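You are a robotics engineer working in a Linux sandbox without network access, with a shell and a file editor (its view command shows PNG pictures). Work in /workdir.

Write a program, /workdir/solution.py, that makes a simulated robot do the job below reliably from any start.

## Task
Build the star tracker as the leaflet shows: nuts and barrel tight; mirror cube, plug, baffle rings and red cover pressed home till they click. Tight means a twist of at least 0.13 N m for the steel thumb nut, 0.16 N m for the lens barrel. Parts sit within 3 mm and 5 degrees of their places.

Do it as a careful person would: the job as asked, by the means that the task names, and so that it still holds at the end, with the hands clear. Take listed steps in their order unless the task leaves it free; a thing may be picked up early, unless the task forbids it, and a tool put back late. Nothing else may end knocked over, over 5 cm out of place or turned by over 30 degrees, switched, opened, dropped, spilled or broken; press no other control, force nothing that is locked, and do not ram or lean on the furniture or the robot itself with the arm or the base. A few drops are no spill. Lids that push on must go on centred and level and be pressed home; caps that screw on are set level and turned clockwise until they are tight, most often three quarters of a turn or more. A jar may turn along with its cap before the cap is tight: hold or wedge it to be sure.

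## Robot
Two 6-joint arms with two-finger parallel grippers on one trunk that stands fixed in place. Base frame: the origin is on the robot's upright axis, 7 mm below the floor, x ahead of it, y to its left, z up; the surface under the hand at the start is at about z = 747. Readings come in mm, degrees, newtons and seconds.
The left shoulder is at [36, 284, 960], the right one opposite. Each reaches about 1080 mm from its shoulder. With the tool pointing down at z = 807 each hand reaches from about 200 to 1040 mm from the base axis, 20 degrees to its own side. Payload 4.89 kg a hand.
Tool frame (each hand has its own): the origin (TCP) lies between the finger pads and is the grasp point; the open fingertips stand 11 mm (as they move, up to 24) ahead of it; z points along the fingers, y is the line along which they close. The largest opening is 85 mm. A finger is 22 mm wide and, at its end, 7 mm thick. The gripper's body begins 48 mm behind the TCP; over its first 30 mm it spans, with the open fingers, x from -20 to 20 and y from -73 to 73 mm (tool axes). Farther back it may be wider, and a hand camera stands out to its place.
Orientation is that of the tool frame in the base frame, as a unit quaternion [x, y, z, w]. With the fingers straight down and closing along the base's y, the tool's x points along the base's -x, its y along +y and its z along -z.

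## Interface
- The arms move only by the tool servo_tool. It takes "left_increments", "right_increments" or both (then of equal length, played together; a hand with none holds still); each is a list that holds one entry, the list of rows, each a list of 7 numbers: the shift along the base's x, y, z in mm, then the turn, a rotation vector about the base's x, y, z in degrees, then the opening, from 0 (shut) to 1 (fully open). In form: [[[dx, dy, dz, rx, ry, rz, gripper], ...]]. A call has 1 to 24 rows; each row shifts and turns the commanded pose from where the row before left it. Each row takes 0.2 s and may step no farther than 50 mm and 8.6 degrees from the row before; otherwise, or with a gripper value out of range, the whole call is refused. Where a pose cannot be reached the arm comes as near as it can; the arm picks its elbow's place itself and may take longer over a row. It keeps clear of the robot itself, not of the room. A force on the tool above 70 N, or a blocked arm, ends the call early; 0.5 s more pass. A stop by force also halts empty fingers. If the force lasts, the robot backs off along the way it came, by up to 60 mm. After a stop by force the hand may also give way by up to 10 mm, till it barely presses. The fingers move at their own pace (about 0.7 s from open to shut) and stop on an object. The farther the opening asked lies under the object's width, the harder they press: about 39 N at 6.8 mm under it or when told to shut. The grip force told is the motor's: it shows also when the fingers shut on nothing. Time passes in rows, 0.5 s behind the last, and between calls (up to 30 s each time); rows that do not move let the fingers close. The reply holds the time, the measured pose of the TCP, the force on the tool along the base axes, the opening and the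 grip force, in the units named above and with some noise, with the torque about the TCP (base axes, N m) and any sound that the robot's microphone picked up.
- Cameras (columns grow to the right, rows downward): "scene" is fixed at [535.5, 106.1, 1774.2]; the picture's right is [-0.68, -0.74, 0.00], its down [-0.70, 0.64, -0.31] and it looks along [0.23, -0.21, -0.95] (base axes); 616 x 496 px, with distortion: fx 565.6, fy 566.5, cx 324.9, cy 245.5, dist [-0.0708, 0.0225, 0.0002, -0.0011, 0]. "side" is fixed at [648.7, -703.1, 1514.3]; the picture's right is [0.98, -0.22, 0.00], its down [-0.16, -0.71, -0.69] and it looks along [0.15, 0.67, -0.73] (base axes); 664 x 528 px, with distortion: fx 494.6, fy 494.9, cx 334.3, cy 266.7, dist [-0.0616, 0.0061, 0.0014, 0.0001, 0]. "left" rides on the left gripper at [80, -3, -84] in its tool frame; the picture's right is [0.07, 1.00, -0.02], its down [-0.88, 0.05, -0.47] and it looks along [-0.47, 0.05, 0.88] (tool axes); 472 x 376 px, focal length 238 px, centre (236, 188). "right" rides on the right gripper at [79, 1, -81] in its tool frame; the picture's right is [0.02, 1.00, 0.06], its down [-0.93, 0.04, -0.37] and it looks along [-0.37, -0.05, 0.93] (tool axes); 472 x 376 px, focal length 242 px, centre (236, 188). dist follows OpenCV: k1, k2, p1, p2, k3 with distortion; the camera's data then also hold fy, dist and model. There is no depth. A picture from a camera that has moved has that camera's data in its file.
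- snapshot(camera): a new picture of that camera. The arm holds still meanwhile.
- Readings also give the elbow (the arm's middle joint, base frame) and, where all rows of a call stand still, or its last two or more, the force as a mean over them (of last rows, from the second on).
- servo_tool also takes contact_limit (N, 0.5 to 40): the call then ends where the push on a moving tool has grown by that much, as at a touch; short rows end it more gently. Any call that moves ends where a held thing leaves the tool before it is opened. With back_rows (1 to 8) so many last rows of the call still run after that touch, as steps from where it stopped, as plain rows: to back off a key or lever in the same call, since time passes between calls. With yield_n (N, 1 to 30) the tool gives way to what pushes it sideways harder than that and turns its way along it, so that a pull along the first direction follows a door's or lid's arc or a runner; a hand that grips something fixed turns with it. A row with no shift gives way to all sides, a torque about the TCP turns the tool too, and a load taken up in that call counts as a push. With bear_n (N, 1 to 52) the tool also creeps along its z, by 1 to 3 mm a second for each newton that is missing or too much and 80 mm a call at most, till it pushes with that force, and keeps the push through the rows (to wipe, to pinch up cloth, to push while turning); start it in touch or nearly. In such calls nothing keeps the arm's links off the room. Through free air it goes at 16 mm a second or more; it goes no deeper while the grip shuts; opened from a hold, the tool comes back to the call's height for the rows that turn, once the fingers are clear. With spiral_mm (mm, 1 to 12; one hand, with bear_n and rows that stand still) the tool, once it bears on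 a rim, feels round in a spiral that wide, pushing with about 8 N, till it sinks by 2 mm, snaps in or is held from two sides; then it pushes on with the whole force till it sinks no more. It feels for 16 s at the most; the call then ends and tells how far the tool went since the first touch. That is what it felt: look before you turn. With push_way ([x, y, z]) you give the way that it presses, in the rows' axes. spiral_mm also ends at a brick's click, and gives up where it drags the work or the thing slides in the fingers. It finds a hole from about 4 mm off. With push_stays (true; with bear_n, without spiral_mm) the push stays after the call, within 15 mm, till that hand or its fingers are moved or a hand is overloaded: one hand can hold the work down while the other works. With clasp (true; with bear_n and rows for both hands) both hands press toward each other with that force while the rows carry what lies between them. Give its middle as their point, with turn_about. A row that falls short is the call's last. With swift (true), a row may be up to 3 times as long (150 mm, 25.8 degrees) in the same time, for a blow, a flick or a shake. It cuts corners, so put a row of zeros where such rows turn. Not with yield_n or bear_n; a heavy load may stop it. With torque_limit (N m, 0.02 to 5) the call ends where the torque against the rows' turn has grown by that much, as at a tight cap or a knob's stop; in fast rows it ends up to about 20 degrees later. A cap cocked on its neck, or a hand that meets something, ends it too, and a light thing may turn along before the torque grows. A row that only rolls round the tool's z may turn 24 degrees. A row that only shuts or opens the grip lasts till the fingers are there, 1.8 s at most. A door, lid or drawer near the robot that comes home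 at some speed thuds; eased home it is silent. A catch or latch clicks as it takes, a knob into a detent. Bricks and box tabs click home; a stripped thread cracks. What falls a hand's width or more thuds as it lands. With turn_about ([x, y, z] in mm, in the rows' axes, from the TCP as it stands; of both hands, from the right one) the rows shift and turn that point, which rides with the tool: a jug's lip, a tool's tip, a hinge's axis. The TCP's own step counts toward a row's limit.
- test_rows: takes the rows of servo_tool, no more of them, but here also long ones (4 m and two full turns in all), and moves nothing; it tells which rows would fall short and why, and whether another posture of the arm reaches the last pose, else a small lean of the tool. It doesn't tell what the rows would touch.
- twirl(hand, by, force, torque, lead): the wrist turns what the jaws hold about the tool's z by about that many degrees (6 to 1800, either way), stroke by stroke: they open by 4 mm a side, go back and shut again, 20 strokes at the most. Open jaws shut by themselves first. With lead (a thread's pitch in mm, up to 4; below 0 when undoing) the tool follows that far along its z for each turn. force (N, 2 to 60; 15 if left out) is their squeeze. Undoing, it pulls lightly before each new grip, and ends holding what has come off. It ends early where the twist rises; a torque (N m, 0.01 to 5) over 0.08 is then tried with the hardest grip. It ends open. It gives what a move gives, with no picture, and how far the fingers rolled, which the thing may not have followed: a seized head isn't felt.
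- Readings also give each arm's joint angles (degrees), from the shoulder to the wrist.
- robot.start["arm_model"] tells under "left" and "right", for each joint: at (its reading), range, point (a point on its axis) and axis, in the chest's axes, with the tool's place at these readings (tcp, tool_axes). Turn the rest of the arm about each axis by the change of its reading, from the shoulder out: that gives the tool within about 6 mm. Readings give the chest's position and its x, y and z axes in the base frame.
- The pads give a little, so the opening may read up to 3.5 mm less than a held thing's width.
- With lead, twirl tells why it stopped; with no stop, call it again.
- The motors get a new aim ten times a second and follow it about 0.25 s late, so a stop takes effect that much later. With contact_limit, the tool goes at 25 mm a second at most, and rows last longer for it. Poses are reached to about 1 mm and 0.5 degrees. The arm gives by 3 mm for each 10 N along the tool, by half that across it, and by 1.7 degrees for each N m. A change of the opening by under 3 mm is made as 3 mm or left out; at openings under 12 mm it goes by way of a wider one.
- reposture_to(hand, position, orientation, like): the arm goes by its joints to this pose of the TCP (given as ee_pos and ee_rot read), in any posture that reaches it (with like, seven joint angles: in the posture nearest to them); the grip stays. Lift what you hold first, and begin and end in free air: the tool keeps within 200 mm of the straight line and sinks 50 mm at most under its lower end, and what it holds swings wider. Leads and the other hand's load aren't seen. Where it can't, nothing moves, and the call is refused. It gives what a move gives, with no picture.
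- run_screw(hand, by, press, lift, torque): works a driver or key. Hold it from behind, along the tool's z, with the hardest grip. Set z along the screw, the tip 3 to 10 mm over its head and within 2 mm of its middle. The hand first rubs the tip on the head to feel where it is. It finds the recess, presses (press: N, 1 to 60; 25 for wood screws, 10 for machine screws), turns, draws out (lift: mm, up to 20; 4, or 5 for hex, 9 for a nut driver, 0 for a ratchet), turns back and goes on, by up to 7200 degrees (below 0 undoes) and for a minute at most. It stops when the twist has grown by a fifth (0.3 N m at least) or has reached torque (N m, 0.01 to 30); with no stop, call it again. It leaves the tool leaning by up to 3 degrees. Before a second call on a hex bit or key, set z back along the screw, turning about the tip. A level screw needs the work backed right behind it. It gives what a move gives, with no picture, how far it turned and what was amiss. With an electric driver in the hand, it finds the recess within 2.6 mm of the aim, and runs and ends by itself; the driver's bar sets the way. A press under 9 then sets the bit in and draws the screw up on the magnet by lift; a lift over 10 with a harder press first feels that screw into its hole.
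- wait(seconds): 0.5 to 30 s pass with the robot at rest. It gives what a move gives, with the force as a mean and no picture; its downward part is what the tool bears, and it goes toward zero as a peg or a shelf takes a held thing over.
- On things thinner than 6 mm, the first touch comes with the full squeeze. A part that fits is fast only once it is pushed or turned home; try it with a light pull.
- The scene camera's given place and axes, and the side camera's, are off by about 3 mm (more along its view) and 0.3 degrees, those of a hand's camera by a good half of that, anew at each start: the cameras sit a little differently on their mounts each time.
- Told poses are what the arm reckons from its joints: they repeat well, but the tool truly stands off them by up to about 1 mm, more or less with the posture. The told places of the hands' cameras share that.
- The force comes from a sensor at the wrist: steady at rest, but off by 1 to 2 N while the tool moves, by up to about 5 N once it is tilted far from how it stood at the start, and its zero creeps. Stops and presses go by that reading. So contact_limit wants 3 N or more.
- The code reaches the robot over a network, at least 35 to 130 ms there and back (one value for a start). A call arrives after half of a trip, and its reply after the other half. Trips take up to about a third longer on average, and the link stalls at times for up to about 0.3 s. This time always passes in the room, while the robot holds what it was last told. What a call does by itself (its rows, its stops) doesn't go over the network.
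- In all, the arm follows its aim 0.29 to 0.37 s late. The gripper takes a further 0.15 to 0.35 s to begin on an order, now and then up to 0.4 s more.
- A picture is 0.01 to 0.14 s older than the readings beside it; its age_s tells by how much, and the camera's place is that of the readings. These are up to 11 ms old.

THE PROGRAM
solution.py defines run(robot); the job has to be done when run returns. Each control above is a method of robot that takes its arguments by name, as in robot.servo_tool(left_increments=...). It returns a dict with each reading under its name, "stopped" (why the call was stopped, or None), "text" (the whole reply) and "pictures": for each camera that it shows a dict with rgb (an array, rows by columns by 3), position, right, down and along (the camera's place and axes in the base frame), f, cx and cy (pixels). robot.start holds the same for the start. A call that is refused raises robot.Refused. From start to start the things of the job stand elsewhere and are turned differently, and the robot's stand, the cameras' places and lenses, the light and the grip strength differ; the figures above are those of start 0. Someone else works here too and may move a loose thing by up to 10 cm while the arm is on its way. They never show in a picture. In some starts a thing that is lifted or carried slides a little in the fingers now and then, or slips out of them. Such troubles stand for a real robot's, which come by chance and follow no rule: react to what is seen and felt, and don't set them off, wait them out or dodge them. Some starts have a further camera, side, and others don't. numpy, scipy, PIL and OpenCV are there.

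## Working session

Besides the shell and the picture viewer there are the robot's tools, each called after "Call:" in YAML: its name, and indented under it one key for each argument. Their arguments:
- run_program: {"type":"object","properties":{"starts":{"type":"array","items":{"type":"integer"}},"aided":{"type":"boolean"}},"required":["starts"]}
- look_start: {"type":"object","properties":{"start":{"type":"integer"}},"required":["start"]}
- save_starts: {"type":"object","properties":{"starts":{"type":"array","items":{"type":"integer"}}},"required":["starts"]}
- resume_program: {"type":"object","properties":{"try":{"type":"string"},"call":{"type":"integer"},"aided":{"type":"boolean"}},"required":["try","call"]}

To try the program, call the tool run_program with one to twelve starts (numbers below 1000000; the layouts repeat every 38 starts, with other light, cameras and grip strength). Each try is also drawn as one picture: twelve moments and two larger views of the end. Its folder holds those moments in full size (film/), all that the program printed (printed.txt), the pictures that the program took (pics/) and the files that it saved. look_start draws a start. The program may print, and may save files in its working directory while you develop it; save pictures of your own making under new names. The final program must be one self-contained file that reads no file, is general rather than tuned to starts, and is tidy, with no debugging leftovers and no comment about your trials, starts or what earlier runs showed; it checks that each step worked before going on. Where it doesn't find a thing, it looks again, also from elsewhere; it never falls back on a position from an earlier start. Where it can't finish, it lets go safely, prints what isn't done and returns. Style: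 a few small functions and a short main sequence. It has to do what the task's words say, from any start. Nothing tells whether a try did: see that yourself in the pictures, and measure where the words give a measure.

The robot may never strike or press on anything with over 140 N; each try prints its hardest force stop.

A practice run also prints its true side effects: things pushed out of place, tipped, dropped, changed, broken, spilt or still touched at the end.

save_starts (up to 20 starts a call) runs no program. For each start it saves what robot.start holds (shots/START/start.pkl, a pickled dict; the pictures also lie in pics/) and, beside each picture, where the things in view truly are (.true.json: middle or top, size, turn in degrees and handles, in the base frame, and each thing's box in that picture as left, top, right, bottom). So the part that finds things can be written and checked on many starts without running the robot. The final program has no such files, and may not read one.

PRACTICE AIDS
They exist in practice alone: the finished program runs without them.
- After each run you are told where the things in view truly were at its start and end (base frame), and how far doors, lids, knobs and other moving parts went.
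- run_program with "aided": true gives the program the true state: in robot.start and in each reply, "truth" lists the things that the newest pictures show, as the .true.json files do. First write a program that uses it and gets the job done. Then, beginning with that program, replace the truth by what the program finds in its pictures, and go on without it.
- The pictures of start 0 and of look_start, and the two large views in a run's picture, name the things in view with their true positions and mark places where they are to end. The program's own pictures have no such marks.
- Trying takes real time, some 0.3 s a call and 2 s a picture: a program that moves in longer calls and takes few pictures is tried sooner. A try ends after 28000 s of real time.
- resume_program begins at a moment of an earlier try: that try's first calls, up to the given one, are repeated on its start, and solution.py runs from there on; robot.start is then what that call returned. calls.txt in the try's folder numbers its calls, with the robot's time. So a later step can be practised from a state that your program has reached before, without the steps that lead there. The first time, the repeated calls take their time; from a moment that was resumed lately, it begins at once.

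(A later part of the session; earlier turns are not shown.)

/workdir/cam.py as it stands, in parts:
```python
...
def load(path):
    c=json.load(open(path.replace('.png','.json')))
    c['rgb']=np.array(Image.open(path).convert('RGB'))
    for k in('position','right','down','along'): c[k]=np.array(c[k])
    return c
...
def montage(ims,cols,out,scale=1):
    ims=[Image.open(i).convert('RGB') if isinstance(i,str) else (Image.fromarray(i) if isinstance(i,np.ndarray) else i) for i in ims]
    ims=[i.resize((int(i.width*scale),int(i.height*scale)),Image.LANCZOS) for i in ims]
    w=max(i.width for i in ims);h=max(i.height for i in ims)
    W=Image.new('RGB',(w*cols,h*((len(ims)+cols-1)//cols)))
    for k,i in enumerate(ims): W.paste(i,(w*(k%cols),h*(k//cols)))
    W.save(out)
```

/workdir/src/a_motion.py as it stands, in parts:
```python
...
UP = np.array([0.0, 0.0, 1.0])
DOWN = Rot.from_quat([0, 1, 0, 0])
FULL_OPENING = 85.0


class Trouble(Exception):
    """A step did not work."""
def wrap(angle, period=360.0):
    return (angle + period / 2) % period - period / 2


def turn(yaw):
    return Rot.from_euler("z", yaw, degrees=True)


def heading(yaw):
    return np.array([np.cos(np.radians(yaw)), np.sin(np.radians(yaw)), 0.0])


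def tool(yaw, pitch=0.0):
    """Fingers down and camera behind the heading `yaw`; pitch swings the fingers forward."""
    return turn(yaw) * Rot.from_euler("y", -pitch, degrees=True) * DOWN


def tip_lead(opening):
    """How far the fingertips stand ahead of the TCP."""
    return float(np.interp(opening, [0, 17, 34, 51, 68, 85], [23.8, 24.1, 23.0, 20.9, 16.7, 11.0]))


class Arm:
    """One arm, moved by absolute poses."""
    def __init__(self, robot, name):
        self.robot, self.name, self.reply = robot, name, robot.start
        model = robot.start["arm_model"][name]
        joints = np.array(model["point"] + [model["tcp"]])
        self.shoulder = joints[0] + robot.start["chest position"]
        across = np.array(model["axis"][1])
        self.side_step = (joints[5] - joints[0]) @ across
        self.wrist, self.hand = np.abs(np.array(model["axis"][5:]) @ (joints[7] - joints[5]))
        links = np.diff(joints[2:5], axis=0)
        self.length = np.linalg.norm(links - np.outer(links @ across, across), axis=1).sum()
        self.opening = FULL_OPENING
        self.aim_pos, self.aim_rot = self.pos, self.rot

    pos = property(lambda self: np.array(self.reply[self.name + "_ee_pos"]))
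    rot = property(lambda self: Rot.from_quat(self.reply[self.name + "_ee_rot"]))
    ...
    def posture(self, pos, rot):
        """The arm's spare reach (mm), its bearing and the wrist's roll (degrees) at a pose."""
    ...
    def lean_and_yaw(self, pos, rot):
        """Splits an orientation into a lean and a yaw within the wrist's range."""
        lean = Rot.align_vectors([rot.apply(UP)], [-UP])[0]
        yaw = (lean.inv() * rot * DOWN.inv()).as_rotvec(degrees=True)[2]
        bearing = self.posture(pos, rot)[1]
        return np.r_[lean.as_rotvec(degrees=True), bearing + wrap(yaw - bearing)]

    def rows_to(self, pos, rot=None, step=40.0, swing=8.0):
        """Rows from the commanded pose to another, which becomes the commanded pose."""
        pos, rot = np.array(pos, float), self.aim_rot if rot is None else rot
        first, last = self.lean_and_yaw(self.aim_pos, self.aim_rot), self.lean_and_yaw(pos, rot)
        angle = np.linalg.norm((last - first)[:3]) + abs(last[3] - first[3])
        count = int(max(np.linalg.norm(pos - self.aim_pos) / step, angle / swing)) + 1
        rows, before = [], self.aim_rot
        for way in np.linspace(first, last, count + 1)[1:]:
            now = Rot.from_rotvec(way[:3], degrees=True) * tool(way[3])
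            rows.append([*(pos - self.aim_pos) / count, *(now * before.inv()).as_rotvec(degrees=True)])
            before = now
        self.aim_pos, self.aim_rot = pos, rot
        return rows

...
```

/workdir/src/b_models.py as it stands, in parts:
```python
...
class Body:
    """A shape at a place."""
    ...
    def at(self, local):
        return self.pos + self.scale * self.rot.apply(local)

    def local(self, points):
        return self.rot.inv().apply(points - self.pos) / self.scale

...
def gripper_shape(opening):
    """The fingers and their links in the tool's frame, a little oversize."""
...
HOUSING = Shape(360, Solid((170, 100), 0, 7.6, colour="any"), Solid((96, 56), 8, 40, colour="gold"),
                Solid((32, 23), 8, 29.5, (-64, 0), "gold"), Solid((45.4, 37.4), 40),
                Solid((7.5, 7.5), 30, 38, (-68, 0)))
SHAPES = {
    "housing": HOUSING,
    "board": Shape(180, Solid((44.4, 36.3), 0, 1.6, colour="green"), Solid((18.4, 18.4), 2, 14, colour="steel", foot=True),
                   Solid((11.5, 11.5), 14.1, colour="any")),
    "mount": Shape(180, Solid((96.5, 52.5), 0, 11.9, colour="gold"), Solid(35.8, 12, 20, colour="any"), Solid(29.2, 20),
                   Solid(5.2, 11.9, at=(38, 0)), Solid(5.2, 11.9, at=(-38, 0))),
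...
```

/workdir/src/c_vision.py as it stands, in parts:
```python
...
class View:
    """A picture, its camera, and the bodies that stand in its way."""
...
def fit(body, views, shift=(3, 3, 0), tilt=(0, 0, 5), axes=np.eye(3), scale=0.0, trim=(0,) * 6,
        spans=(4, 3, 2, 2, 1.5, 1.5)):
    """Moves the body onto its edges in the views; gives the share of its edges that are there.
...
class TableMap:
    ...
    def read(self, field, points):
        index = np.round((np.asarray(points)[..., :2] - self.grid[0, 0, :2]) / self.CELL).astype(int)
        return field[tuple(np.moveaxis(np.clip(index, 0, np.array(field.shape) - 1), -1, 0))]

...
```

```bash
cd /workdir && cat exp.py && cat cam.py && cat dims.py && cat t3.py
```

```text
def truth(robot,name):
    return [t for t in robot.start['truth'] if t['name']==name][0]

def view_at(arm,target,yaw,elev,dist):
    R=tool(yaw,90-elev-25)
    cam=np.array(target)-dist*R.apply([-0.25,0,0.968])
    p=cam-R.apply([80,0,-82])
    if p[2]<target[2]+35 or not arm.reaches(p,R): print('skip',target,yaw,elev); return
    arm.move(arm.aim_pos*[1,1,0]+[0,0,max(880,arm.aim_pos[2])])
    arm.move(p*[1,1,0]+[0,0,max(880,p[2])],R); arm.move(p,R); arm.look()
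    print(arm.name,target,yaw,elev,arm.pos,arm.reply[arm.name+'_ee_rot'],arm.reply[arm.name+'_joint angles'],np.round(arm.posture(p,R),1))

def run(robot):
    L,R=Arm(robot,'left'),Arm(robot,'right')
    h=truth(robot,'tracker housing'); c=np.array(h['centre'])
    R.move([450,-550,1000]); 
    for a,park in ((L,[450,550,1000]),(R,[450,-550,1000])):
        for yaw,elev in ((-148,65),(-100,50),(-58,65),(-10,75),(32,45),(80,65),(122,65)):
            view_at(a,c+[0,0,15],yaw,elev,155)
        if a is L:
            for n in ('steel thumb nut','mirror cube','purple lens cell','detector board','lens mount'):
                t=np.array(truth(robot,n)['centre'])
                for yaw,elev in ((-70,55),(0,35),(70,55)):
                    try: view_at(a,t,yaw,elev,140)
                    except Trouble as e: print(e)
        else:
            for n in ('lens barrel','baffle cover','largest baffle ring'):
                t=np.array(truth(robot,n)['centre']); t[2]=790
                for yaw,elev in ((-70,55),(0,35),(70,55)):
                    try: view_at(a,t,yaw,elev,140)
                    except Trouble as e: print(e)
        a.move(a.aim_pos+[-30,0,60]); a.move(park,tool(0))
    robot.snapshot(camera='scene')
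    z0=h['foot_top_z'][0]
    L.opening=70
    L.move([c[0],c[1],z0+120],tool(h['yaw'])); L.move([c[0],c[1],z0+35]); L.jaws(0); print(L.width,L.reply['left_gripper_force'])
    L.move([c[0],c[1],z0+65],step=10); print(L.force,L.reply['left_ft_torque']); L.look()
    L.move([c[0]+70,c[1]-40,z0+65],tool(180),step=10); L.look()
    L.move([c[0]+70,c[1]-40,z0+35],step=5); L.jaws(70); L.move([c[0]+70,c[1]-40,z0+120]); L.move([450,550,1000],tool(0))
import numpy as np, cv2, json, pickle
from PIL import Image
def load(path):
    c=json.load(open(path.replace('.png','.json')))
    c['rgb']=np.array(Image.open(path).convert('RGB'))
    for k in('position','right','down','along'): c[k]=np.array(c[k])
    return c
def K(c): return np.array([[c['f'],0,c['cx']],[0,c.get('fy',c['f']),c['cy']],[0,0,1.]])
def A(c): return np.array([c['right'],c['down'],c['along']])
def ray(c,uv):
    uv=np.array(uv,float).reshape(-1,1,2)
    n=cv2.undistortPoints(uv,K(c),np.array(c.get('dist',[0]*5),float)).reshape(-1,2)
    d=np.c_[n,np.ones(len(n))]@A(c)
    return d/np.linalg.norm(d,axis=1)[:,None]
def onz(c,uv,z):
    d=ray(c,uv); return c['position']+d*((z-c['position'][2])/d[:,2])[:,None]
def tri(pairs):
    M=np.zeros((3,3));b=np.zeros(3)
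    for c,uv in pairs:
        d=ray(c,uv)[0];P=np.eye(3)-np.outer(d,d);M+=P;b+=P@c['position']
    return np.linalg.solve(M,b)
def proj(c,P):
    q=(np.asarray(P,float)-c['position'])@A(c).T
    x=q[...,0]/q[...,2];y=q[...,1]/q[...,2]
    k1,k2,p1,p2,k3=c.get('dist',[0]*5); r=x*x+y*y; g=1+k1*r+k2*r*r+k3*r**3
    xd=x*g+2*p1*x*y+p2*(r+2*x*x); yd=y*g+p1*(r+2*y*y)+2*p2*x*y
    return np.stack([c['f']*xd+c['cx'],c.get('fy',c['f'])*yd+c['cy']],-1)
def montage(ims,cols,out,scale=1):
    ims=[Image.open(i).convert('RGB') if isinstance(i,str) else (Image.fromarray(i) if isinstance(i,np.ndarray) else i) for i in ims]
    ims=[i.resize((int(i.width*scale),int(i.height*scale)),Image.LANCZOS) for i in ims]
    w=max(i.width for i in ims);h=max(i.height for i in ims)
    W=Image.new('RGB',(w*cols,h*((len(ims)+cols-1)//cols)))
    for k,i in enumerate(ims): W.paste(i,(w*(k%cols),h*(k//cols)))
    W.save(out)
import glob,sys
from cam import load,montage
for f in ('a_motion','b_models','c_vision'): exec(open(f'/workdir/src/{f}.py').read())
np.set_printoptions(precision=2,suppress=True,linewidth=160)
def overlay(body,view,k=4,half=None):
    pts,g,miss,con,own=match_edges(body,view,2)
    uv=view.project(pts); c=(uv.max(0)+uv.min(0))/2; half=half or (uv.max(0)-uv.min(0)).max()/2+8
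    k=220/half
    M=np.array([[k,0,220-k*c[0]],[0,k,220-k*c[1]]])
    im=cv2.warpAffine(np.ascontiguousarray(view.picture['rgb']),M,(440,440),flags=cv2.INTER_CUBIC)
    im=(255*(im/255.)**0.75).astype(np.uint8)
    for p in uv: cv2.circle(im,tuple(np.round(M@[*p,1]).astype(int)),1,(255,0,255),-1)
    return im
def measure(spec,pos,rot,s,views,pose_sig,trim_sig=0,free=None,spans=(5,4,3,2,2,1.5,1.5,1.5),verbose=True,pp=0):
    """spec: list of [a,b(None=round),low,high,x,y,foot]; free: list of strings out of 'abLHxy'"""
    spec=[list(x) for x in spec]; trims=[]
    for v in views:
        if not any(v.trim is t for t in trims): trims.append(v.trim)
    mk=lambda:Shape(0,*[Solid(a if b is None else (a,b),l,h,(x,y),foot=f) for a,b,l,h,x,y,f in spec])
    body=Body(mk(),pos,rot,s)
    sig=np.r_[pose_sig,np.tile(np.array([1.7]*3+[.003]*3)*trim_sig,len(trims)),[3.0*(c in fr) for fr in free for c in 'abLHxy']]
    tot=np.zeros(len(sig))
    for span in spans:
        Js=[];rs=[];ws=[]
        for v in views:
            P,g,m,c,o=match_edges(body,v,span)
            J=np.zeros((len(P),len(sig))); J[:,:3]=g; J[:,3:6]=np.cross(P-body.pos,g); J[:,6]=((P-body.pos)*g).sum(1)/body.scale
            k=7+6*[v.trim is t for t in trims].index(True)
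            J[:,k:k+3]=-g@v.axes.T; J[:,k+3:k+6]=-np.cross(P-v.eye,g)@v.axes.T
            l=body.local(P); gl=body.rot.inv().apply(g)*body.scale
            for i,(a,b,lo,hi,x,y,f) in enumerate(spec):
                q=o==i; k=7+6*len(trims)+6*i
                da=(l[q,0]-x)/a*gl[q,0]; db=(l[q,1]-y)/(b or a)*gl[q,1]
                J[q,k]=da+(db if b is None else 0); J[q,k+1]=db*(b is not None)
                J[q,k+2]=gl[q,2]*(abs(l[q,2]-lo)<.01)*(hi!=lo); J[q,k+3]=gl[q,2]*(abs(l[q,2]-hi)<.01); J[q,k+4:k+6]=gl[q,:2]
            Js.append(J);rs.append(m);ws.append(edge_weight(m,c,span))
        J=np.vstack(Js)*sig;r=np.concatenate(rs);w=np.concatenate(ws)
        d=np.linalg.solve(J.T@(J*w[:,None])+np.eye(len(sig)),J.T@(w*r)-tot); tot+=d; d=d*sig
        body.pos+=d[:3]; body.rot=Rot.from_rotvec(d[3:6])*body.rot; body.scale+=d[6]
        for i,t in enumerate(trims): t+=d[7+6*i:13+6*i]
        for i,sp in enumerate(spec):
            e=d[7+6*len(trims)+6*i:][:6]; flat=sp[2]==sp[3]
            for j in range(6):
                if sp[j] is not None: sp[j]+=e[j]
            if flat: sp[2]=sp[3]
        body.shape=mk()
    if verbose:
        print('pose',body.pos,round(body.yaw,2),'s',round(body.scale,4),'rms',round(np.sqrt((w*r*r).sum()/w.sum()),3),[np.r_[t[:3],np.degrees(t[3:])] for t in trims] if trim_sig else '')
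        for sp,fr in zip(spec,free):
            if fr: print('   ',[None if x is None else round(float(x),2) for x in sp[:6]])
    return body
from dims import *
import json,time,collections
N={'housing':'tracker housing','board':'detector board','mount':'lens mount','nut':'steel thumb nut','cube':'mirror cube','barrel':'lens barrel','cover':'baffle cover','ring 45':'smallest baffle ring','ring 49':'small baffle ring','ring 53':'large baffle ring','ring 57':'largest baffle ring',**{c+' cell':c+' lens cell' for c in('purple','green','blue','red')},'plug':'plug'}
if __name__=='__main__':
  ims=[];R=collections.defaultdict(list)
  for s in range(0,40,int(sys.argv[1])):
    v=View(load(f'shots/{s}/pics/000_scene.png')); T=json.load(open(f'shots/{s}/pics/000_scene.true.json'))['things']
    h=[t for t in T if t['name']=='tracker housing'][0]; sc=h['size'][0]/170; z=h['foot_top_z'][0]
    t0=time.time(); M=TableMap(v,740); R['map'].append((0,0,time.time()-t0)); im=v.sample(v.project(M.grid)); im[M.bare]*=.4; im[~M.top]=im[~M.top]*.5+[60,0,0]; im[M.leaflet]+=[0,0,70]; im=np.clip(im,0,255).astype(np.uint8)
    for k,n in N.items():
        if len(sys.argv)>2 and k not in sys.argv[2:]: continue
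        t0=time.time()
        r=M.find(SHAPES[k],740 if k=='housing' else z+4.3,.96 if k=='housing' else sc,8)
        if k=='plug':
            for j in (0,1): b=r[j][1]; cv2.line(im,*[tuple(((b.at([x,0,0])-M.grid[0,0])[1::-1]/1.8).astype(int)) for x in (30,70)],(255,255*j,255),4-2*j)
        tt=[np.array(t['centre'][:2]) for t in T if t['name']==n]
        ok=[any(np.linalg.norm(b.pos[:2]-t)<25 for t in tt) for _,b in r] if tt else [1]+[0]*7
        good=sorted([a for (a,b),o in zip(r,ok) if o])[::-1]+[0,0]; bad=[a for (a,b),o in zip(r,ok) if not o]+[0]
        g=good[max(len(tt)-1,0)]
        R[k].append((g,max(bad),time.time()-t0))
        if g<.5 and k!='plug' or g<max(bad) and k not in('barrel','cube'): print(s,k,round(g,2),round(max(bad),2),end=' | ')
    ims.append(im[::-1,::-1])
  print(); montage(ims,5,'v/a.png',.33)
  for k in R:
    a=np.array(R[k]); print(k,np.percentile(a[:,0],[0,10,50]),np.percentile(a[:,1],[50,90,100]),round(a[:,2].mean(),2))
```

View /workdir/start0/pics/000_scene.png

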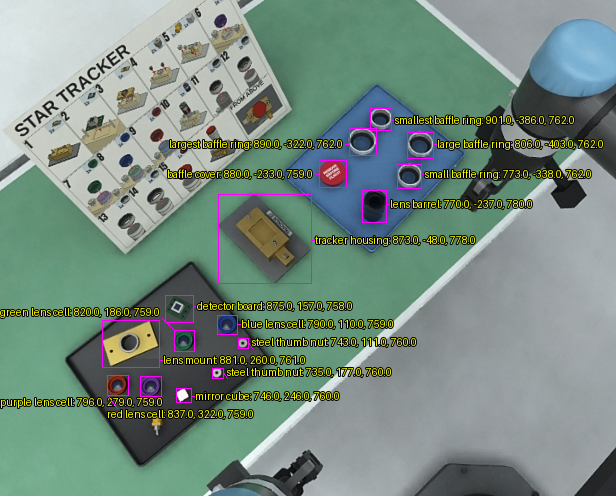

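```bash
cd /workdir && python3 -c "
import json
for s in (0,1):
  T=json.load(open(f'shots/{s}/pics/000_scene.true.json'))
  print(T.keys())
  for t in T['things']: print({k:v for k,v in t.items() if k!='box'})
"; ls runs/005_start1/pics | head -100 | tr '\n' ' '
```

```text
dict_keys(['time_s', 'things'])
{'name': 'tracker housing', 'centre': [873.0, -48.0, 778.0], 'size': [159.0, 94.0, 62.0], 'yaw': 2.0, 'tilt': 0, 'foot_top_z': [747.0, 809.0]}
{'name': 'detector board', 'centre': [875.0, 157.0, 758.0], 'size': [41.0, 34.0, 13.0], 'yaw': -159.0, 'tilt': 0, 'foot_top_z': [751.0, 764.0]}
{'name': 'lens mount', 'centre': [881.0, 260.0, 761.0], 'size': [90.0, 49.0, 19.0], 'yaw': -109.0, 'tilt': 0, 'foot_top_z': [751.0, 770.0]}
{'name': 'purple lens cell', 'centre': [796.0, 279.0, 759.0], 'size': [34.0, 34.0, 15.0], 'yaw': 7.0, 'tilt': 0, 'foot_top_z': [751.0, 766.0]}
{'name': 'green lens cell', 'centre': [820.0, 186.0, 759.0], 'size': [34.0, 34.0, 15.0], 'yaw': -91.0, 'tilt': 0, 'foot_top_z': [751.0, 766.0]}
{'name': 'blue lens cell', 'centre': [790.0, 110.0, 759.0], 'size': [34.0, 34.0, 15.0], 'yaw': -172.0, 'tilt': 0, 'foot_top_z': [751.0, 766.0]}
{'name': 'red lens cell', 'centre': [837.0, 322.0, 759.0], 'size': [34.0, 34.0, 15.0], 'yaw': -151.0, 'tilt': 0, 'foot_top_z': [751.0, 766.0]}
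{'name': 'steel thumb nut', 'centre': [743.0, 111.0, 760.0], 'size': [17.0, 17.0, 18.0], 'yaw': -76.0, 'tilt': 0, 'foot_top_z': [751.0, 769.0]}
{'name': 'steel thumb nut', 'centre': [735.0, 177.0, 760.0], 'size': [17.0, 17.0, 18.0], 'yaw': 23.0, 'tilt': 0, 'foot_top_z': [751.0, 769.0]}
{'name': 'lens barrel', 'centre': [770.0, -237.0, 780.0], 'size': [42.0, 42.0, 58.0], 'yaw': -139.0, 'tilt': 0, 'foot_top_z': [751.0, 809.0]}
{'name': 'smallest baffle ring', 'centre': [901.0, -386.0, 762.0], 'size': [42.0, 42.0, 21.0], 'yaw': 124.0, 'tilt': 0, 'foot_top_z': [751.0, 772.0]}
{'name': 'small baffle ring', 'centre': [773.0, -338.0, 762.0], 'size': [46.0, 46.0, 21.0], 'yaw': 128.0, 'tilt': 0, 'foot_top_z': [751.0, 772.0]}
{'name': 'large baffle ring', 'centre': [806.0, -403.0, 762.0], 'size': [50.0, 50.0, 21.0], 'yaw': -160.0, 'tilt': 0, 'foot_top_z': [751.0, 772.0]}
{'name': 'largest baffle ring', 'centre': [890.0, -322.0, 762.0], 'size': [53.0, 53.0, 21.0], 'yaw': -169.0, 'tilt': 0, 'foot_top_z': [751.0, 772.0]}
{'name': 'baffle cover', 'centre': [880.0, -233.0, 759.0], 'size': [53.0, 53.0, 15.0], 'yaw': -96.0, 'tilt': 0, 'foot_top_z': [751.0, 766.0]}
{'name': 'mirror cube', 'centre': [746.0, 246.0, 760.0], 'size': [17.0, 17.0, 17.0], 'yaw': 170.0, 'tilt': 0, 'foot_top_z': [751.0, 768.0]}
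dict_keys(['time_s', 'things'])
{'name': 'tracker housing', 'centre': [711.0, 7.0, 780.0], 'size': [162.0, 96.0, 63.0], 'yaw': -58.0, 'tilt': 0, 'foot_top_z': [749.0, 812.0]}
{'name': 'detector board', 'centre': [879.0, 141.0, 760.0], 'size': [42.0, 34.0, 13.0], 'yaw': 67.0, 'tilt': 0, 'foot_top_z': [753.0, 766.0]}
{'name': 'lens mount', 'centre': [922.0, 232.0, 763.0], 'size': [92.0, 50.0, 19.0], 'yaw': -132.0, 'tilt': 0, 'foot_top_z': [753.0, 772.0]}
{'name': 'purple lens cell', 'centre': [835.0, 267.0, 761.0], 'size': [34.0, 34.0, 15.0], 'yaw': -152.0, 'tilt': 0, 'foot_top_z': [753.0, 768.0]}
{'name': 'green lens cell', 'centre': [885.0, 291.0, 761.0], 'size': [34.0, 34.0, 15.0], 'yaw': 102.0, 'tilt': 0, 'foot_top_z': [753.0, 768.0]}
{'name': 'blue lens cell', 'centre': [823.0, 221.0, 761.0], 'size': [34.0, 34.0, 15.0], 'yaw': -93.0, 'tilt': 0, 'foot_top_z': [753.0, 768.0]}
{'name': 'red lens cell', 'centre': [792.0, 163.0, 761.0], 'size': [34.0, 34.0, 15.0], 'yaw': 136.0, 'tilt': 0, 'foot_top_z': [753.0, 768.0]}
{'name': 'steel thumb nut', 'centre': [741.0, 181.0, 762.0], 'size': [17.0, 17.0, 18.0], 'yaw': -172.0, 'tilt': 0, 'foot_top_z': [753.0, 771.0]}
{'name': 'steel thumb nut', 'centre': [741.0, 218.0, 762.0], 'size': [17.0, 17.0, 18.0], 'yaw': 130.0, 'tilt': 0, 'foot_top_z': [753.0, 771.0]}
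{'name': 'lens barrel', 'centre': [701.0, -219.0, 783.0], 'size': [43.0, 43.0, 59.0], 'yaw': 23.0, 'tilt': 0, 'foot_top_z': [753.0, 812.0]}
{'name': 'smallest baffle ring', 'centre': [655.0, -263.0, 764.0], 'size': [43.0, 43.0, 21.0], 'yaw': 2.0, 'tilt': 0, 'foot_top_z': [753.0, 774.0]}
{'name': 'small baffle ring', 'centre': [752.0, -402.0, 764.0], 'size': [47.0, 47.0, 21.0], 'yaw': -124.0, 'tilt': 0, 'foot_top_z': [753.0, 774.0]}
{'name': 'large baffle ring', 'centre': [747.0, -320.0, 764.0], 'size': [51.0, 51.0, 21.0], 'yaw': -156.0, 'tilt': 0, 'foot_top_z': [753.0, 774.0]}
{'name': 'largest baffle ring', 'centre': [776.0, -240.0, 764.0], 'size': [54.0, 54.0, 21.0], 'yaw': -131.0, 'tilt': 0, 'foot_top_z': [753.0, 774.0]}
{'name': 'baffle cover', 'centre': [599.0, -358.0, 761.0], 'size': [54.0, 54.0, 15.0], 'yaw': 3.0, 'tilt': 0, 'foot_top_z': [753.0, 768.0]}
{'name': 'mirror cube', 'centre': [764.0, 280.0, 762.0], 'size': [17.0, 17.0, 17.0], 'yaw': -176.0, 'tilt': 0, 'foot_top_z': [753.0, 770.0]}
000_left.json 000_left.png 000_right.json 000_right.png 000_scene.json 000_scene.png 000_side.json 000_side.png 006_left.json 006_left.png 010_left.json 010_left.png 015_left.json 015_left.png 020_left.json 020_left.png 025_left.json 025_left.png 029_left.json 029_left.png 034_left.json 034_left.png 040_left.json 040_left.png 045_left.json 045_left.png 050_left.json 050_left.png 055_left.json 055_left.png 060_left.json 060_left.png 065_left.json 065_left.png 070_left.json 070_left.png 075_left.json 075_left.png 080_left.json 080_left.png 085_left.json 085_left.png 090_left.json 090_left.png 095_left.json 095_left.png 100_left.json 100_left.png 105_left.json 105_left.png 109_left.json 109_left.png 117_right.json 117_right.png 121_right.json 121_right.png 126_right.json 126_right.png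 130_right.json 130_right.png 135_right.json 135_right.png 139_right.json 139_right.png 145_right.json 145_right.png 149_right.json 149_right.png 154_right.json 154_right.png 158_right.json 158_right.png 163_right.json 163_right.png 167_right.json 167_right.png 172_right.json 172_right.png 176_right.json 176_right.png 181_right.json 181_right.png 184_scene.json 184_scene.png 189_left.json 189_left.png 192_left.json 192_left.png 
```

```bash
cd /workdir && ls v/ && python3 -c "
from cam import *
p='runs/005_start1/pics/'
montage([p+x+'.png' for x in ('006_left','020_left','029_left','045_left','075_left','090_left','105_left','154_right','181_right')],3,'v/b.png',1)
"
```

```text
a.png
b.png
b0.png
b1.png
c.png
d.png
```

View /workdir/v/b.png

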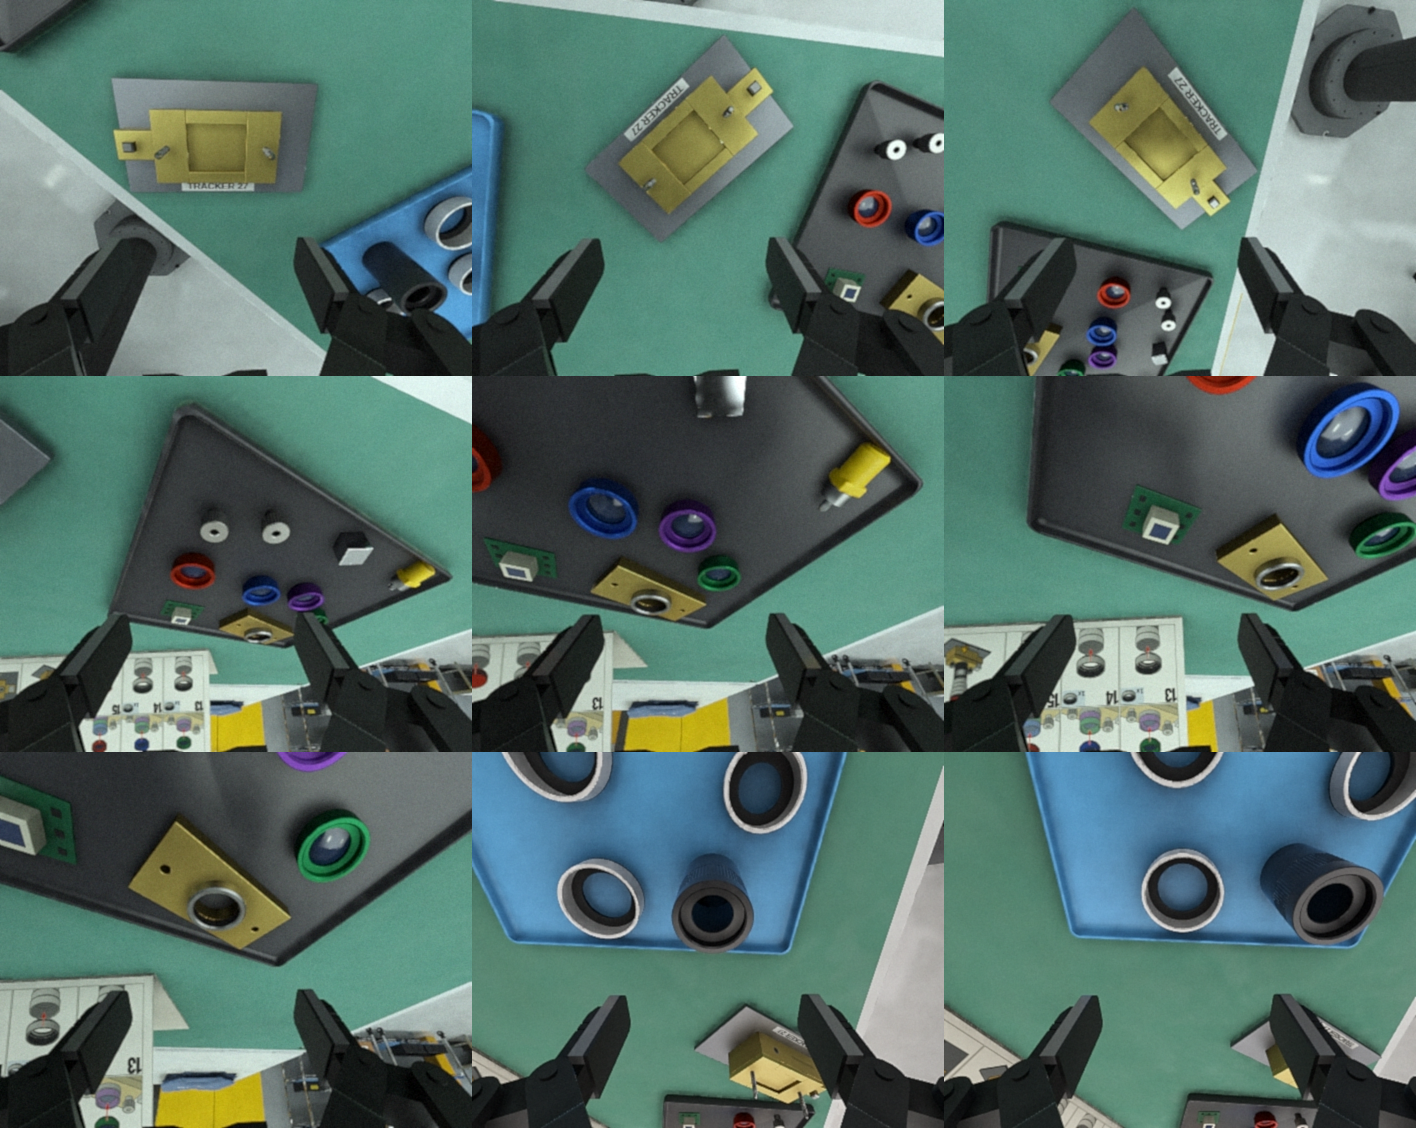

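```bash
cd /workdir && python3 - <<'E'
import re
s=open('src/a_motion.py').read()
a=s.index('    def rows_to(self')
s=s[:a]+'''    def rows_through(self, poses, step=40.0, swing=8.0):
        """Rows that lead from where the tool stands through the poses."""
        rows = []
        for (start, before), (pos, rot) in zip([(self.pos, self.rot)] + poses, poses):
            first, last = self.lean_and_yaw(start, before), self.lean_and_yaw(pos, rot)
            angle = np.linalg.norm((last - first)[:3]) + abs(last[3] - first[3])
            count = int(max(np.linalg.norm(pos - start) / step, angle / swing)) + 1
            for way in np.linspace(first, last, count + 1)[1:]:
                now = Rot.from_rotvec(way[:3], degrees=True) * tool(way[3])
                rows.append([*(pos - start) / count, *(now * before.inv()).as_rotvec(degrees=True)])
                before = now
        return rows

    def play(self, rows, **options):
        rows = [[float(v) for v in row] + [self.opening / FULL_OPENING] for row in rows]
        for i in range(0, len(rows), 24):
            self.reply = self.robot.servo_tool(**{self.name + "_increments": [rows[i:i + 24]]}, **options)
            if self.reply["stopped"]:
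                break
        return self.reply["stopped"]

    def follow(self, poses, step=40.0):
        stopped = self.play(self.rows_through(poses, step))
        if stopped or np.linalg.norm(self.pos - poses[-1][0]) > 20:
            raise Trouble(f"the {self.name} arm fell short of {np.round(poses[-1][0])}: {stopped}")

    def move(self, pos, rot=None, step=40.0):
        self.follow([(np.array(pos, float), self.rot if rot is None else rot)], step)

    def settle(self, pos, rot, within=0.3):
        for _ in range(4):
            if np.linalg.norm(self.pos - pos) < within and np.degrees((rot * self.rot.inv()).magnitude()) < within:
                break
            self.move(pos, rot, 15)

    def touch(self, shift, limit=4.0, step=2.0):
        """Goes gently until the tool meets something; tells whether it did."""
        return bool(self.play(self.rows_through([(self.pos + shift, self.rot)], step), contact_limit=limit))

    def press(self, force, way=-UP, rows=4, **options):
        self.play([STILL] * rows, bear_n=force, push_way=[float(v) for v in way], **options)

    def jaws(self, opening):
        self.opening = float(np.clip(opening, 0, FULL_OPENING))
        self.play([STILL])

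    def look(self):
        return self.robot.snapshot(camera=self.name)["pictures"][self.name]
'''
s=s.replace("        self.aim_pos, self.aim_rot = self.pos, self.rot\n\n","\n").replace("FULL_OPENING = 85.0\n","STILL = [0.0] * 6\nFULL_OPENING = 85.0\n")
open('src/a_motion.py','w').write(s)
E
cat > harness.py <<'E'

# ---- practice harness
import pickle, os, time
np.set_printoptions(precision=2,suppress=True,linewidth=170)
class Recorder:
    def __init__(s,robot,n=0):
        s.r,s.n,s.start,s.Refused=robot,n,robot.start,robot.Refused
        s.f=open('log.pkl','wb'); pickle.dump((n,'start',{},robot.start),s.f)
    def __getattr__(s,k):
        def call(**a):
            r=getattr(s.r,k)(**a); s.n+=1
            pickle.dump((s.n,k,a,r),s.f); s.f.flush()
            return r
        return call
E
cat > exp0.py <<'E'

def truth(robot,name,i=0):
    t=[t for t in S['truth'] if t['name']==name][i]
    return np.array([*t['centre'][:2],t['foot_top_z'][0]]),t['yaw']
class Hand(Arm):
    def view(self,*screens):
        return View(self.look(),S['trim'][self.name],[Body(gripper_shape(self.width),self.pos,self.rot),*screens])
    def say(self,tag,text=False):
        r=self.reply
        print(self.robot.n,tag,self.pos,'F',self.force,'T',r[self.name+'_ft_torque'],'w',self.width,r[self.name+'_gripper_force'],r['stopped'],{k:v for k,v in r.items() if not k.startswith(('left_','right_','chest')) and k not in('text','pictures','truth','stopped')})
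        if text: print('   TEXT',r['text'][:900])
    def go(self,pos,rot,z=880):
        pos=np.array(pos,float); z=max(z,pos[2],self.pos[2])
        self.follow([(np.r_[self.pos[:2],z],self.rot),(np.r_[pos[:2],z],rot),(pos,rot)])
    def park(self):
        self.go([450,550 if self.name=='left' else -550,1000],tool(0))
    def held(self):
        return Body(self.load.shape,self.pos+self.rot.apply(self.load.pos),self.rot*self.load.rot,self.load.scale)
def housing(): return Body(HOUSING,*S['H'])
def keep(H): S['H']=(H.pos,H.rot,H.scale)
def calibrate(a):
    H=housing(); H.pos[2]=S['z'][a.name]; V=[]
    for yaw,h in ((-120,90),(-40,130),(40,90),(120,110)):
        yaw+=-20 if a.name=='left' else 20
        a.go(H.pos+h*UP+20*heading(yaw),tool(yaw),850); V.append(a.view())
    fit(H,V,(5,5,0),(0,0,5),spans=(6,5,4))
    sup=fit(H,V,(3,3,0),(0,0,3),scale=.02,trim=(1.7,)*3+(.003,)*3)
    print('calib',a.name,H.pos,H.yaw,H.scale,sup,V[0].trim[:3],np.degrees(V[0].trim[3:])); keep(H)
def pick(a,name,tname,yaw,width,tip,i=0,rel=True):
    p,y=truth(a.robot,tname,i); s=housing().scale
    B=Body(SHAPES[name],p,turn(y),s); B.pos[2]=S['z'][a.name]+4.3
    a.opening=min(85,width*s+30)
    yw=lambda:wrap(B.yaw+yaw,B.shape.period) if B.shape.period else yaw
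    g=lambda:B.pos+(tip*s+tip_lead(width*s))*UP
    a.go(g()+40*UP,tool(yw()+60),840); V=[a.view()]
    a.move(g()+35*UP,tool(yw())); V.append(a.view())
    C=Body(B.shape,B.pos,B.rot,s); sup=fit(C,V,(3,3,3)); print(name,'free z',C.pos-[0,0,S['z'][a.name]],C.yaw,sup)
    sup=fit(B,V); print(name,'fit',B.pos,B.yaw,sup,'truth',p,y)
    a.opening=width*s+12
    a.settle(g()+25*UP,tool(yw()),.4); a.touch(g()-a.pos,6,4); a.say('down'); a.jaws(0); a.say('grip')
    a.load=Body(B.shape,a.rot.inv().apply(B.pos-a.pos),a.rot.inv()*B.rot,s); print('  load',a.load.pos,(a.load.rot*DOWN).as_rotvec(degrees=True))
    a.move(a.pos+40*UP,step=15); a.say('lift')
    inhand(a,a.view())
def inhand(a,v):
    for sh,ti in (((3,3,3),(3,3,3)),((1,1,.3),(.5,1,2))):
        B=a.held(); sup=fit(B,[v],sh,ti,a.rot.as_matrix().T)
        L=Body(B.shape,a.rot.inv().apply(B.pos-a.pos),a.rot.inv()*B.rot,B.scale); print('  inhand',L.pos,(L.rot*DOWN).as_rotvec(degrees=True),sup)
    a.load=L
def hover(a,seat,yaw,clear):
    """yaw: tool yaw relative to the housing"""
    def goal():
        H=housing(); R=tool(H.yaw+yaw)
        if a.load.shape.period: R=turn(-wrap(Body(None,[0,0,0],R*a.load.rot).yaw-H.yaw,90))*R
        return H.at(seat)-R.apply(a.load.pos),R
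    p,R=goal(); a.go(p+(clear+25)*UP,R,860); v=a.view(); inhand(a,v)
    H=housing(); v.screens.append(a.held()); sup=fit(H,[v],(2,2,0),(0,0,2)); print('  housing',H.pos,H.yaw,sup); keep(H)
    p,R=goal(); a.settle(p+clear*UP,R); where(a,'hover'); return p,R
def where(a,tag,text=False):
    a.say(tag+' part at '+str(housing().local(a.held().pos)),text)
def release(a,by=10):
    a.jaws(a.width+by); a.say('open'); a.move(a.pos+45*UP,step=15); a.look()
def setup(L,R):
    R.park()
    p,y=truth(L.robot,'tracker housing'); S['H']=(p,turn(y),.955)
    L.opening=70; L.go(p+35*UP,tool(y)); L.jaws(0); L.move(p+55*UP,step=10)
    q=np.array([740,-15,p[2]]); L.move(q+55*UP,tool(-179),step=15); L.move(q+35*UP,step=5); L.jaws(70); L.move(q+120*UP); S['H']=(q,turn(181),.955)
    for a in (R,L):
        (L if a is R else R).park()
        a.opening=30; a.go(q+[125,0,40],tool(0)); a.touch(-30*UP); a.say('table',a is R)
        S['z'][a.name]=a.pos[2]-tip_lead(a.width); print(S['z']); a.move(a.pos+100*UP); a.opening=85
        calibrate(a)
def board(L,R):
    pick(L,'board','detector board',0,18.4,5)
    hover(L,[0,0,36],180,8); L.touch(-16*UP); where(L,'touch'); L.press(8); where(L,'press',1); L.look(); release(L)
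def mount(L,R):
    pick(L,'mount','lens mount',0,52,2.5)
    hover(L,[0,0,40],180,29); L.look(); L.touch(-36*UP); where(L,'touch'); L.press(8); where(L,'press'); L.look(); release(L)
def nut(L,R,i=0):
    pick(L,'nut','steel thumb nut',80,17.4,10.5,i)
    hover(L,[38 if i else -38,0,52],180,17); L.look(); L.touch(-24*UP); where(L,'touch'); L.press(4); where(L,'press'); L.look()
    for k in range(2):
        L.reply=L.robot.twirl(hand='left',by=720,force=15,torque=.18,lead=.8); where(L,'twirl',1); L.look()
        if L.reply['stopped']: break
    release(L,4)
def main(robot,steps):
    global S
    robot=Recorder(robot,RESUME['n'] if RESUME else 0)
    if RESUME: S=RESUME; robot.start={**S['start'],**robot.start}
    else: S={'truth':robot.start['truth'],'trim':{'left':np.zeros(6),'right':np.zeros(6)},'z':{},'start':{k:v for k,v in robot.start.items() if k!='pictures'}}
    print(os.getcwd(),os.path.exists('/workdir/cam.py'))
    L,R=Hand(robot,'left'),Hand(robot,'right')
    for i,f in enumerate(steps):
        f(L,R); L.play([STILL]); S['n']=robot.n; print('CHECKPOINT',f.__name__,robot.n); pickle.dump(S,open(f'state{robot.n}.pkl','wb'))
E
cat > mk.sh <<'E'
#!/bin/bash
# usage: mk.sh [state.pkl]
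cd /workdir
cat src/a_motion.py src/b_models.py src/c_vision.py harness.py exp0.py exp.py > solution.py
if [ -n "$1" ]; then python3 -c "print('RESUME=pickle.loads(%r)'%open('$1','rb').read())" >> solution.py; else echo "RESUME=None" >> solution.py; fi
python3 -m py_compile solution.py
E
chmod +x mk.sh; cat > exp.py <<'E'

def run(robot): main(robot,[setup,board,mount,nut])
E
./mk.sh
```

```text
(no output)
```

Call:
run_program:
  starts: [1]
  aided: true

```text
start 1: the program crashed; ended at 32 s after 11 calls; force stops 0; side effects: none; picture: runs/006_start1/film.png
truly, at the start (base frame, mm): tracker housing middle [711.0, 7.0, 780.0], turned -58.0 degrees; detector board middle [879.0, 141.0, 760.0], turned 67.0 degrees; lens mount middle [922.0, 232.0, 763.0], turned -132.0 degrees; purple lens cell middle [835.0, 267.0, 761.0], turned -152.0 degrees; green lens cell middle [885.0, 291.0, 761.0], turned 102.0 degrees; blue lens cell middle [823.0, 221.0, 761.0], turned -93.0 degrees; red lens cell middle [792.0, 163.0, 761.0], turned 136.0 degrees; steel thumb nut middle [741.0, 181.0, 762.0], turned -172.0 degrees; steel thumb nut middle [741.0, 218.0, 762.0], turned 130.0 degrees; lens barrel middle [701.0, -219.0, 783.0], turned 23.0 degrees; smallest baffle ring middle [655.0, -263.0, 764.0], turned 2.0 degrees; small baffle ring middle [752.0, -402.0, 764.0], turned -124.0 degrees; large baffle ring middle [747.0, -320.0, 764.0], turned -156.0 degrees; largest baffle ring middle [776.0, -240.0, 764.0], turned -131.0 degrees; baffle cover middle [599.0, -358.0, 761.0], turned 3.0 degrees; mirror cube middle [764.0, 280.0, 762.0], turned -176.0 degrees
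truly, at the end (base frame, mm): tracker housing middle [741.0, -15.0, 780.0], turned -179.0 degrees; detector board middle [879.0, 141.0, 760.0], turned 67.0 degrees; lens mount middle [922.0, 232.0, 763.0], turned -132.0 degrees; purple lens cell middle [835.0, 267.0, 761.0], turned -152.0 degrees; green lens cell middle [885.0, 291.0, 761.0], turned 102.0 degrees; blue lens cell middle [823.0, 221.0, 761.0], turned -93.0 degrees; red lens cell middle [792.0, 163.0, 761.0], turned 136.0 degrees; steel thumb nut middle [741.0, 181.0, 762.0], turned -172.0 degrees; steel thumb nut middle [741.0, 218.0, 762.0], turned 130.0 degrees; lens barrel middle [701.0, -219.0, 783.0], turned 23.0 degrees; smallest baffle ring middle [655.0, -263.0, 764.0], turned 2.0 degrees; small baffle ring middle [752.0, -402.0, 764.0], turned -124.0 degrees; large baffle ring middle [747.0, -320.0, 764.0], turned -156.0 degrees; largest baffle ring middle [776.0, -240.0, 764.0], turned -131.0 degrees; baffle cover middle [599.0, -358.0, 761.0], turned 3.0 degrees; mirror cube middle [764.0, 280.0, 762.0], turned -176.0 degrees
/workdir/runs/006_start1 True
Traceback (most recent call last):
  File "solution.py", line 632, in run
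    def run(robot): main(robot,[setup,board,mount,nut])
                    ~~~~^^^^^^^^^^^^^^^^^^^^^^^^^^^^^^^
  File "solution.py", line 630, in main
    f(L,R); L.play([STILL]); S['n']=robot.n; print('CHECKPOINT',f.__name__,robot.n); pickle.dump(S,open(f'state{robot.n}.pkl','wb'))
    ~^^^^^
  File "solution.py", line 606, in setup
    a.opening=30; a.go(q+[125,0,40],tool(0)); a.touch(-30*UP); a.say('table',a is R)
                  ~~~~^^^^^^^^^^^^^^^^^^^^^^
  File "solution.py", line 551, in go
    self.follow([(np.r_[self.pos[:2],z],self.rot),(np.r_[pos[:2],z],rot),(pos,rot)])
    ~~~~~~~~~~~^^^^^^^^^^^^^^^^^^^^^^^^^^^^^^^^^^^^^^^^^^^^^^^^^^^^^^^^^^^^^^^^^^^^^
  File "solution.py", line 109, in follow
    raise Trouble(f"the {self.name} arm fell short of {np.round(poses[-1][0])}: {stopped}")
<run_path>.Trouble: the right arm fell short of [865. -15. 789.]: None
```

```bash
cd /workdir && cat > logs.py <<'E'
import pickle
def read(run):
    out=[];f=open(f'/workdir/runs/{run}/log.pkl','rb')
    while True:
        try: out.append(pickle.load(f))
        except (EOFError,pickle.UnpicklingError): return out
E
python3 - <<'E'
from dims import *
from logs import read
L=read('006_start1')
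for n,k,a,r in L: print(n,k,r['clock'],r['left_ee_pos'],r['right_ee_pos'],r['right_joint angles'])
print(L[-1][3]['text']); print(np.array(L[-1][2]['right_increments']))
class R: start=L[0][3]
A=Arm(R,'right'); print(A.posture(np.array([865,-15,789.]),tool(0)))
E
cat runs/006_start1/calls.txt | cut -c1-150
```

```text
0 start 0.0 [629.4, 319.9, 1059.0] [528.0, -187.7, 1012.1] [11.5, 4.7, 0.0, 104.5, 109.3, 90.0, 11.4]
1 servo_tool 3.1 [629.5, 319.6, 1059.0] [449.9, -549.9, 1000.1] [-37.5, -10.8, 0.0, 121.0, 110.2, 89.9, -37.6]
2 servo_tool 7.5 [711.3, 6.3, 783.5] [450.0, -549.6, 1000.3] [-37.4, -10.8, 0.0, 121.0, 110.2, 90.0, -37.5]
3 servo_tool 9.6 [711.3, 7.1, 783.8] [450.0, -549.5, 1000.3] [-37.4, -10.8, 0.0, 121.0, 110.2, 90.0, -37.5]
4 servo_tool 10.8 [711.0, 6.6, 803.6] [450.1, -549.5, 1000.2] [-37.4, -10.8, 0.0, 121.0, 110.2, 90.0, -37.5]
5 servo_tool 14.7 [739.5, -16.2, 804.4] [450.2, -549.6, 1000.2] [-37.4, -10.8, 0.0, 121.0, 110.2, 90.0, -37.5]
6 servo_tool 16.3 [739.9, -15.0, 784.0] [450.1, -549.5, 1000.2] [-37.4, -10.8, 0.0, 121.0, 110.2, 90.0, -37.5]
7 servo_tool 17.6 [740.2, -15.1, 783.7] [450.0, -549.5, 1000.3] [-37.4, -10.8, 0.0, 121.0, 110.2, 90.0, -37.5]
8 servo_tool 18.9 [739.9, -14.9, 869.1] [450.0, -549.5, 1000.3] [-37.4, -10.8, 0.0, 121.0, 110.2, 90.0, -37.5]
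9 servo_tool 24.4 [487.8, 477.3, 999.2] [450.2, -549.4, 1000.3] [-37.4, -10.8, 0.0, 121.0, 110.2, 90.0, -37.5]
10 servo_tool 25.9 [450.0, 550.3, 999.7] [450.1, -549.6, 1000.3] [-37.4, -10.8, 0.0, 121.0, 110.2, 90.0, -37.5]
11 servo_tool 31.5 [450.3, 550.4, 999.6] [848.5, -34.5, 999.6] [17.3, 68.2, 0.0, 3.5, 71.8, 90.1, 17.7]
clock: 31.5
left_ee_pos: [450.3, 550.4, 999.6]
left_ee_rot: [0.001, 1.0, -0.001, -0.001]
left_ft_force: [0.4, 0.4, 0.2]
left_ft_torque: [-0.04, 0.04, 0.01]
left_grip_width: 70.1
left_gripper_force: 0.1
left_joint angles: [-37.5, -10.6, 0.0, 120.9, 110.2, 90.0, -37.6]
left_elbow: [2.0, 366.9, 1378.1]
right_ee_pos: [848.5, -34.5, 999.6]
right_ee_rot: [0.004, 1.0, 0.0, 0.002]
right_ft_force: [-0.1, 0.5, -0.2]
right_ft_torque: [-0.06, -0.01, 0.01]
right_grip_width: 30.4
right_gripper_force: 0.0
right_joint angles: [17.3, 68.2, 0.0, 3.5, 71.8, 90.1, 17.7]
right_elbow: [434.9, -295.9, 1118.0]
right hand out of reach, approached as far as the arm can: row 18 (row 18: joint 3 at its end (1 is at the shoulder); short by 26.0 mm and 0.0 degrees)
right joints allow a turn about the tool's z of: [150.0, -190.0]
chest position: [0.1, -0.1, 959.9]
chest axes: [[1.0, 0.0001, 0.0], [-0.0001, 1.0, 0.0], [0.0, 0.0, 1.0]]
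[[[  0.     0.     0.    -0.     0.    -0.     0.35]
  [ 24.42  31.46   0.    -0.01   0.    -0.01   0.35]
  [ 24.42  31.46   0.    -0.01   0.    -0.01   0.35]
  [ 24.42  31.46   0.    -0.01   0.    -0.01   0.35]
  [ 24.42  31.46   0.    -0.01   0.    -0.01   0.35]
  [ 24.42  31.46   0.    -0.01   0.    -0.01   0.35]
  [ 24.42  31.46   0.    -0.01   0.    -0.01   0.35]
  [ 24.42  31.46   0.    -0.01   0.    -0.01   0.35]
  [ 24.42  31.46   0.    -0.01   0.    -0.01   0.35]
  [ 24.42  31.46   0.    -0.01  -0.    -0.01   0.35]
  [ 24.42  31.46   0.    -0.01  -0.    -0.01   0.35]
  [ 24.42  31.46   0.    -0.01  -0.    -0.01   0.35]
  [ 24.42  31.46   0.    -0.01  -0.    -0.01   0.35]
  [ 24.42  31.46   0.    -0.01  -0.    -0.01   0.35]
  [ 24.42  31.46   0.    -0.01  -0.    -0.01   0.35]
  [ 24.42  31.46   0.    -0.01  -0.    -0.01   0.35]
  [ 24.42  31.46   0.    -0.01  -0.    -0.01   0.35]
  [ 24.42  31.46   0.    -0.01  -0.    -0.01   0.35]
  [  0.     0.   -35.18   0.     0.    -0.     0.35]
  [  0.     0.   -35.18   0.     0.     0.     0.35]
  [  0.     0.   -35.18   0.     0.     0.     0.35]
  [  0.     0.   -35.18   0.     0.     0.     0.35]
  [  0.     0.   -35.18   0.     0.     0.     0.35]
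  [  0.     0.   -35.18   0.     0.     0.     0.35]]]
(np.float64(22.727866225124103), np.float64(18.162032282077792), np.float64(-18.162032282077792))
1 3.1 s servo_tool
2 7.5 s servo_tool
3 9.6 s servo_tool
4 10.8 s servo_tool
5 14.7 s servo_tool
6 16.3 s servo_tool
7 17.6 s servo_tool
8 18.9 s servo_tool
9 24.4 s servo_tool
10 25.9 s servo_tool
11 31.5 s servo_tool
```

```bash
cd /workdir && python3 - <<'E'
s=open('exp0.py').read()
s=s.replace("""z=max(z,pos[2],self.pos[2])
        self.follow([(np.r_[self.pos[:2],z],self.rot),(np.r_[pos[:2],z],rot),(pos,rot)])""","""
        self.follow([(np.r_[self.pos[:2],max(z,self.pos[2])],self.rot),(np.r_[pos[:2],max(z,pos[2])],rot),(pos,rot)])""")
open('exp0.py','w').write(s)
E
./mk.sh
```

```text
(no output)
```

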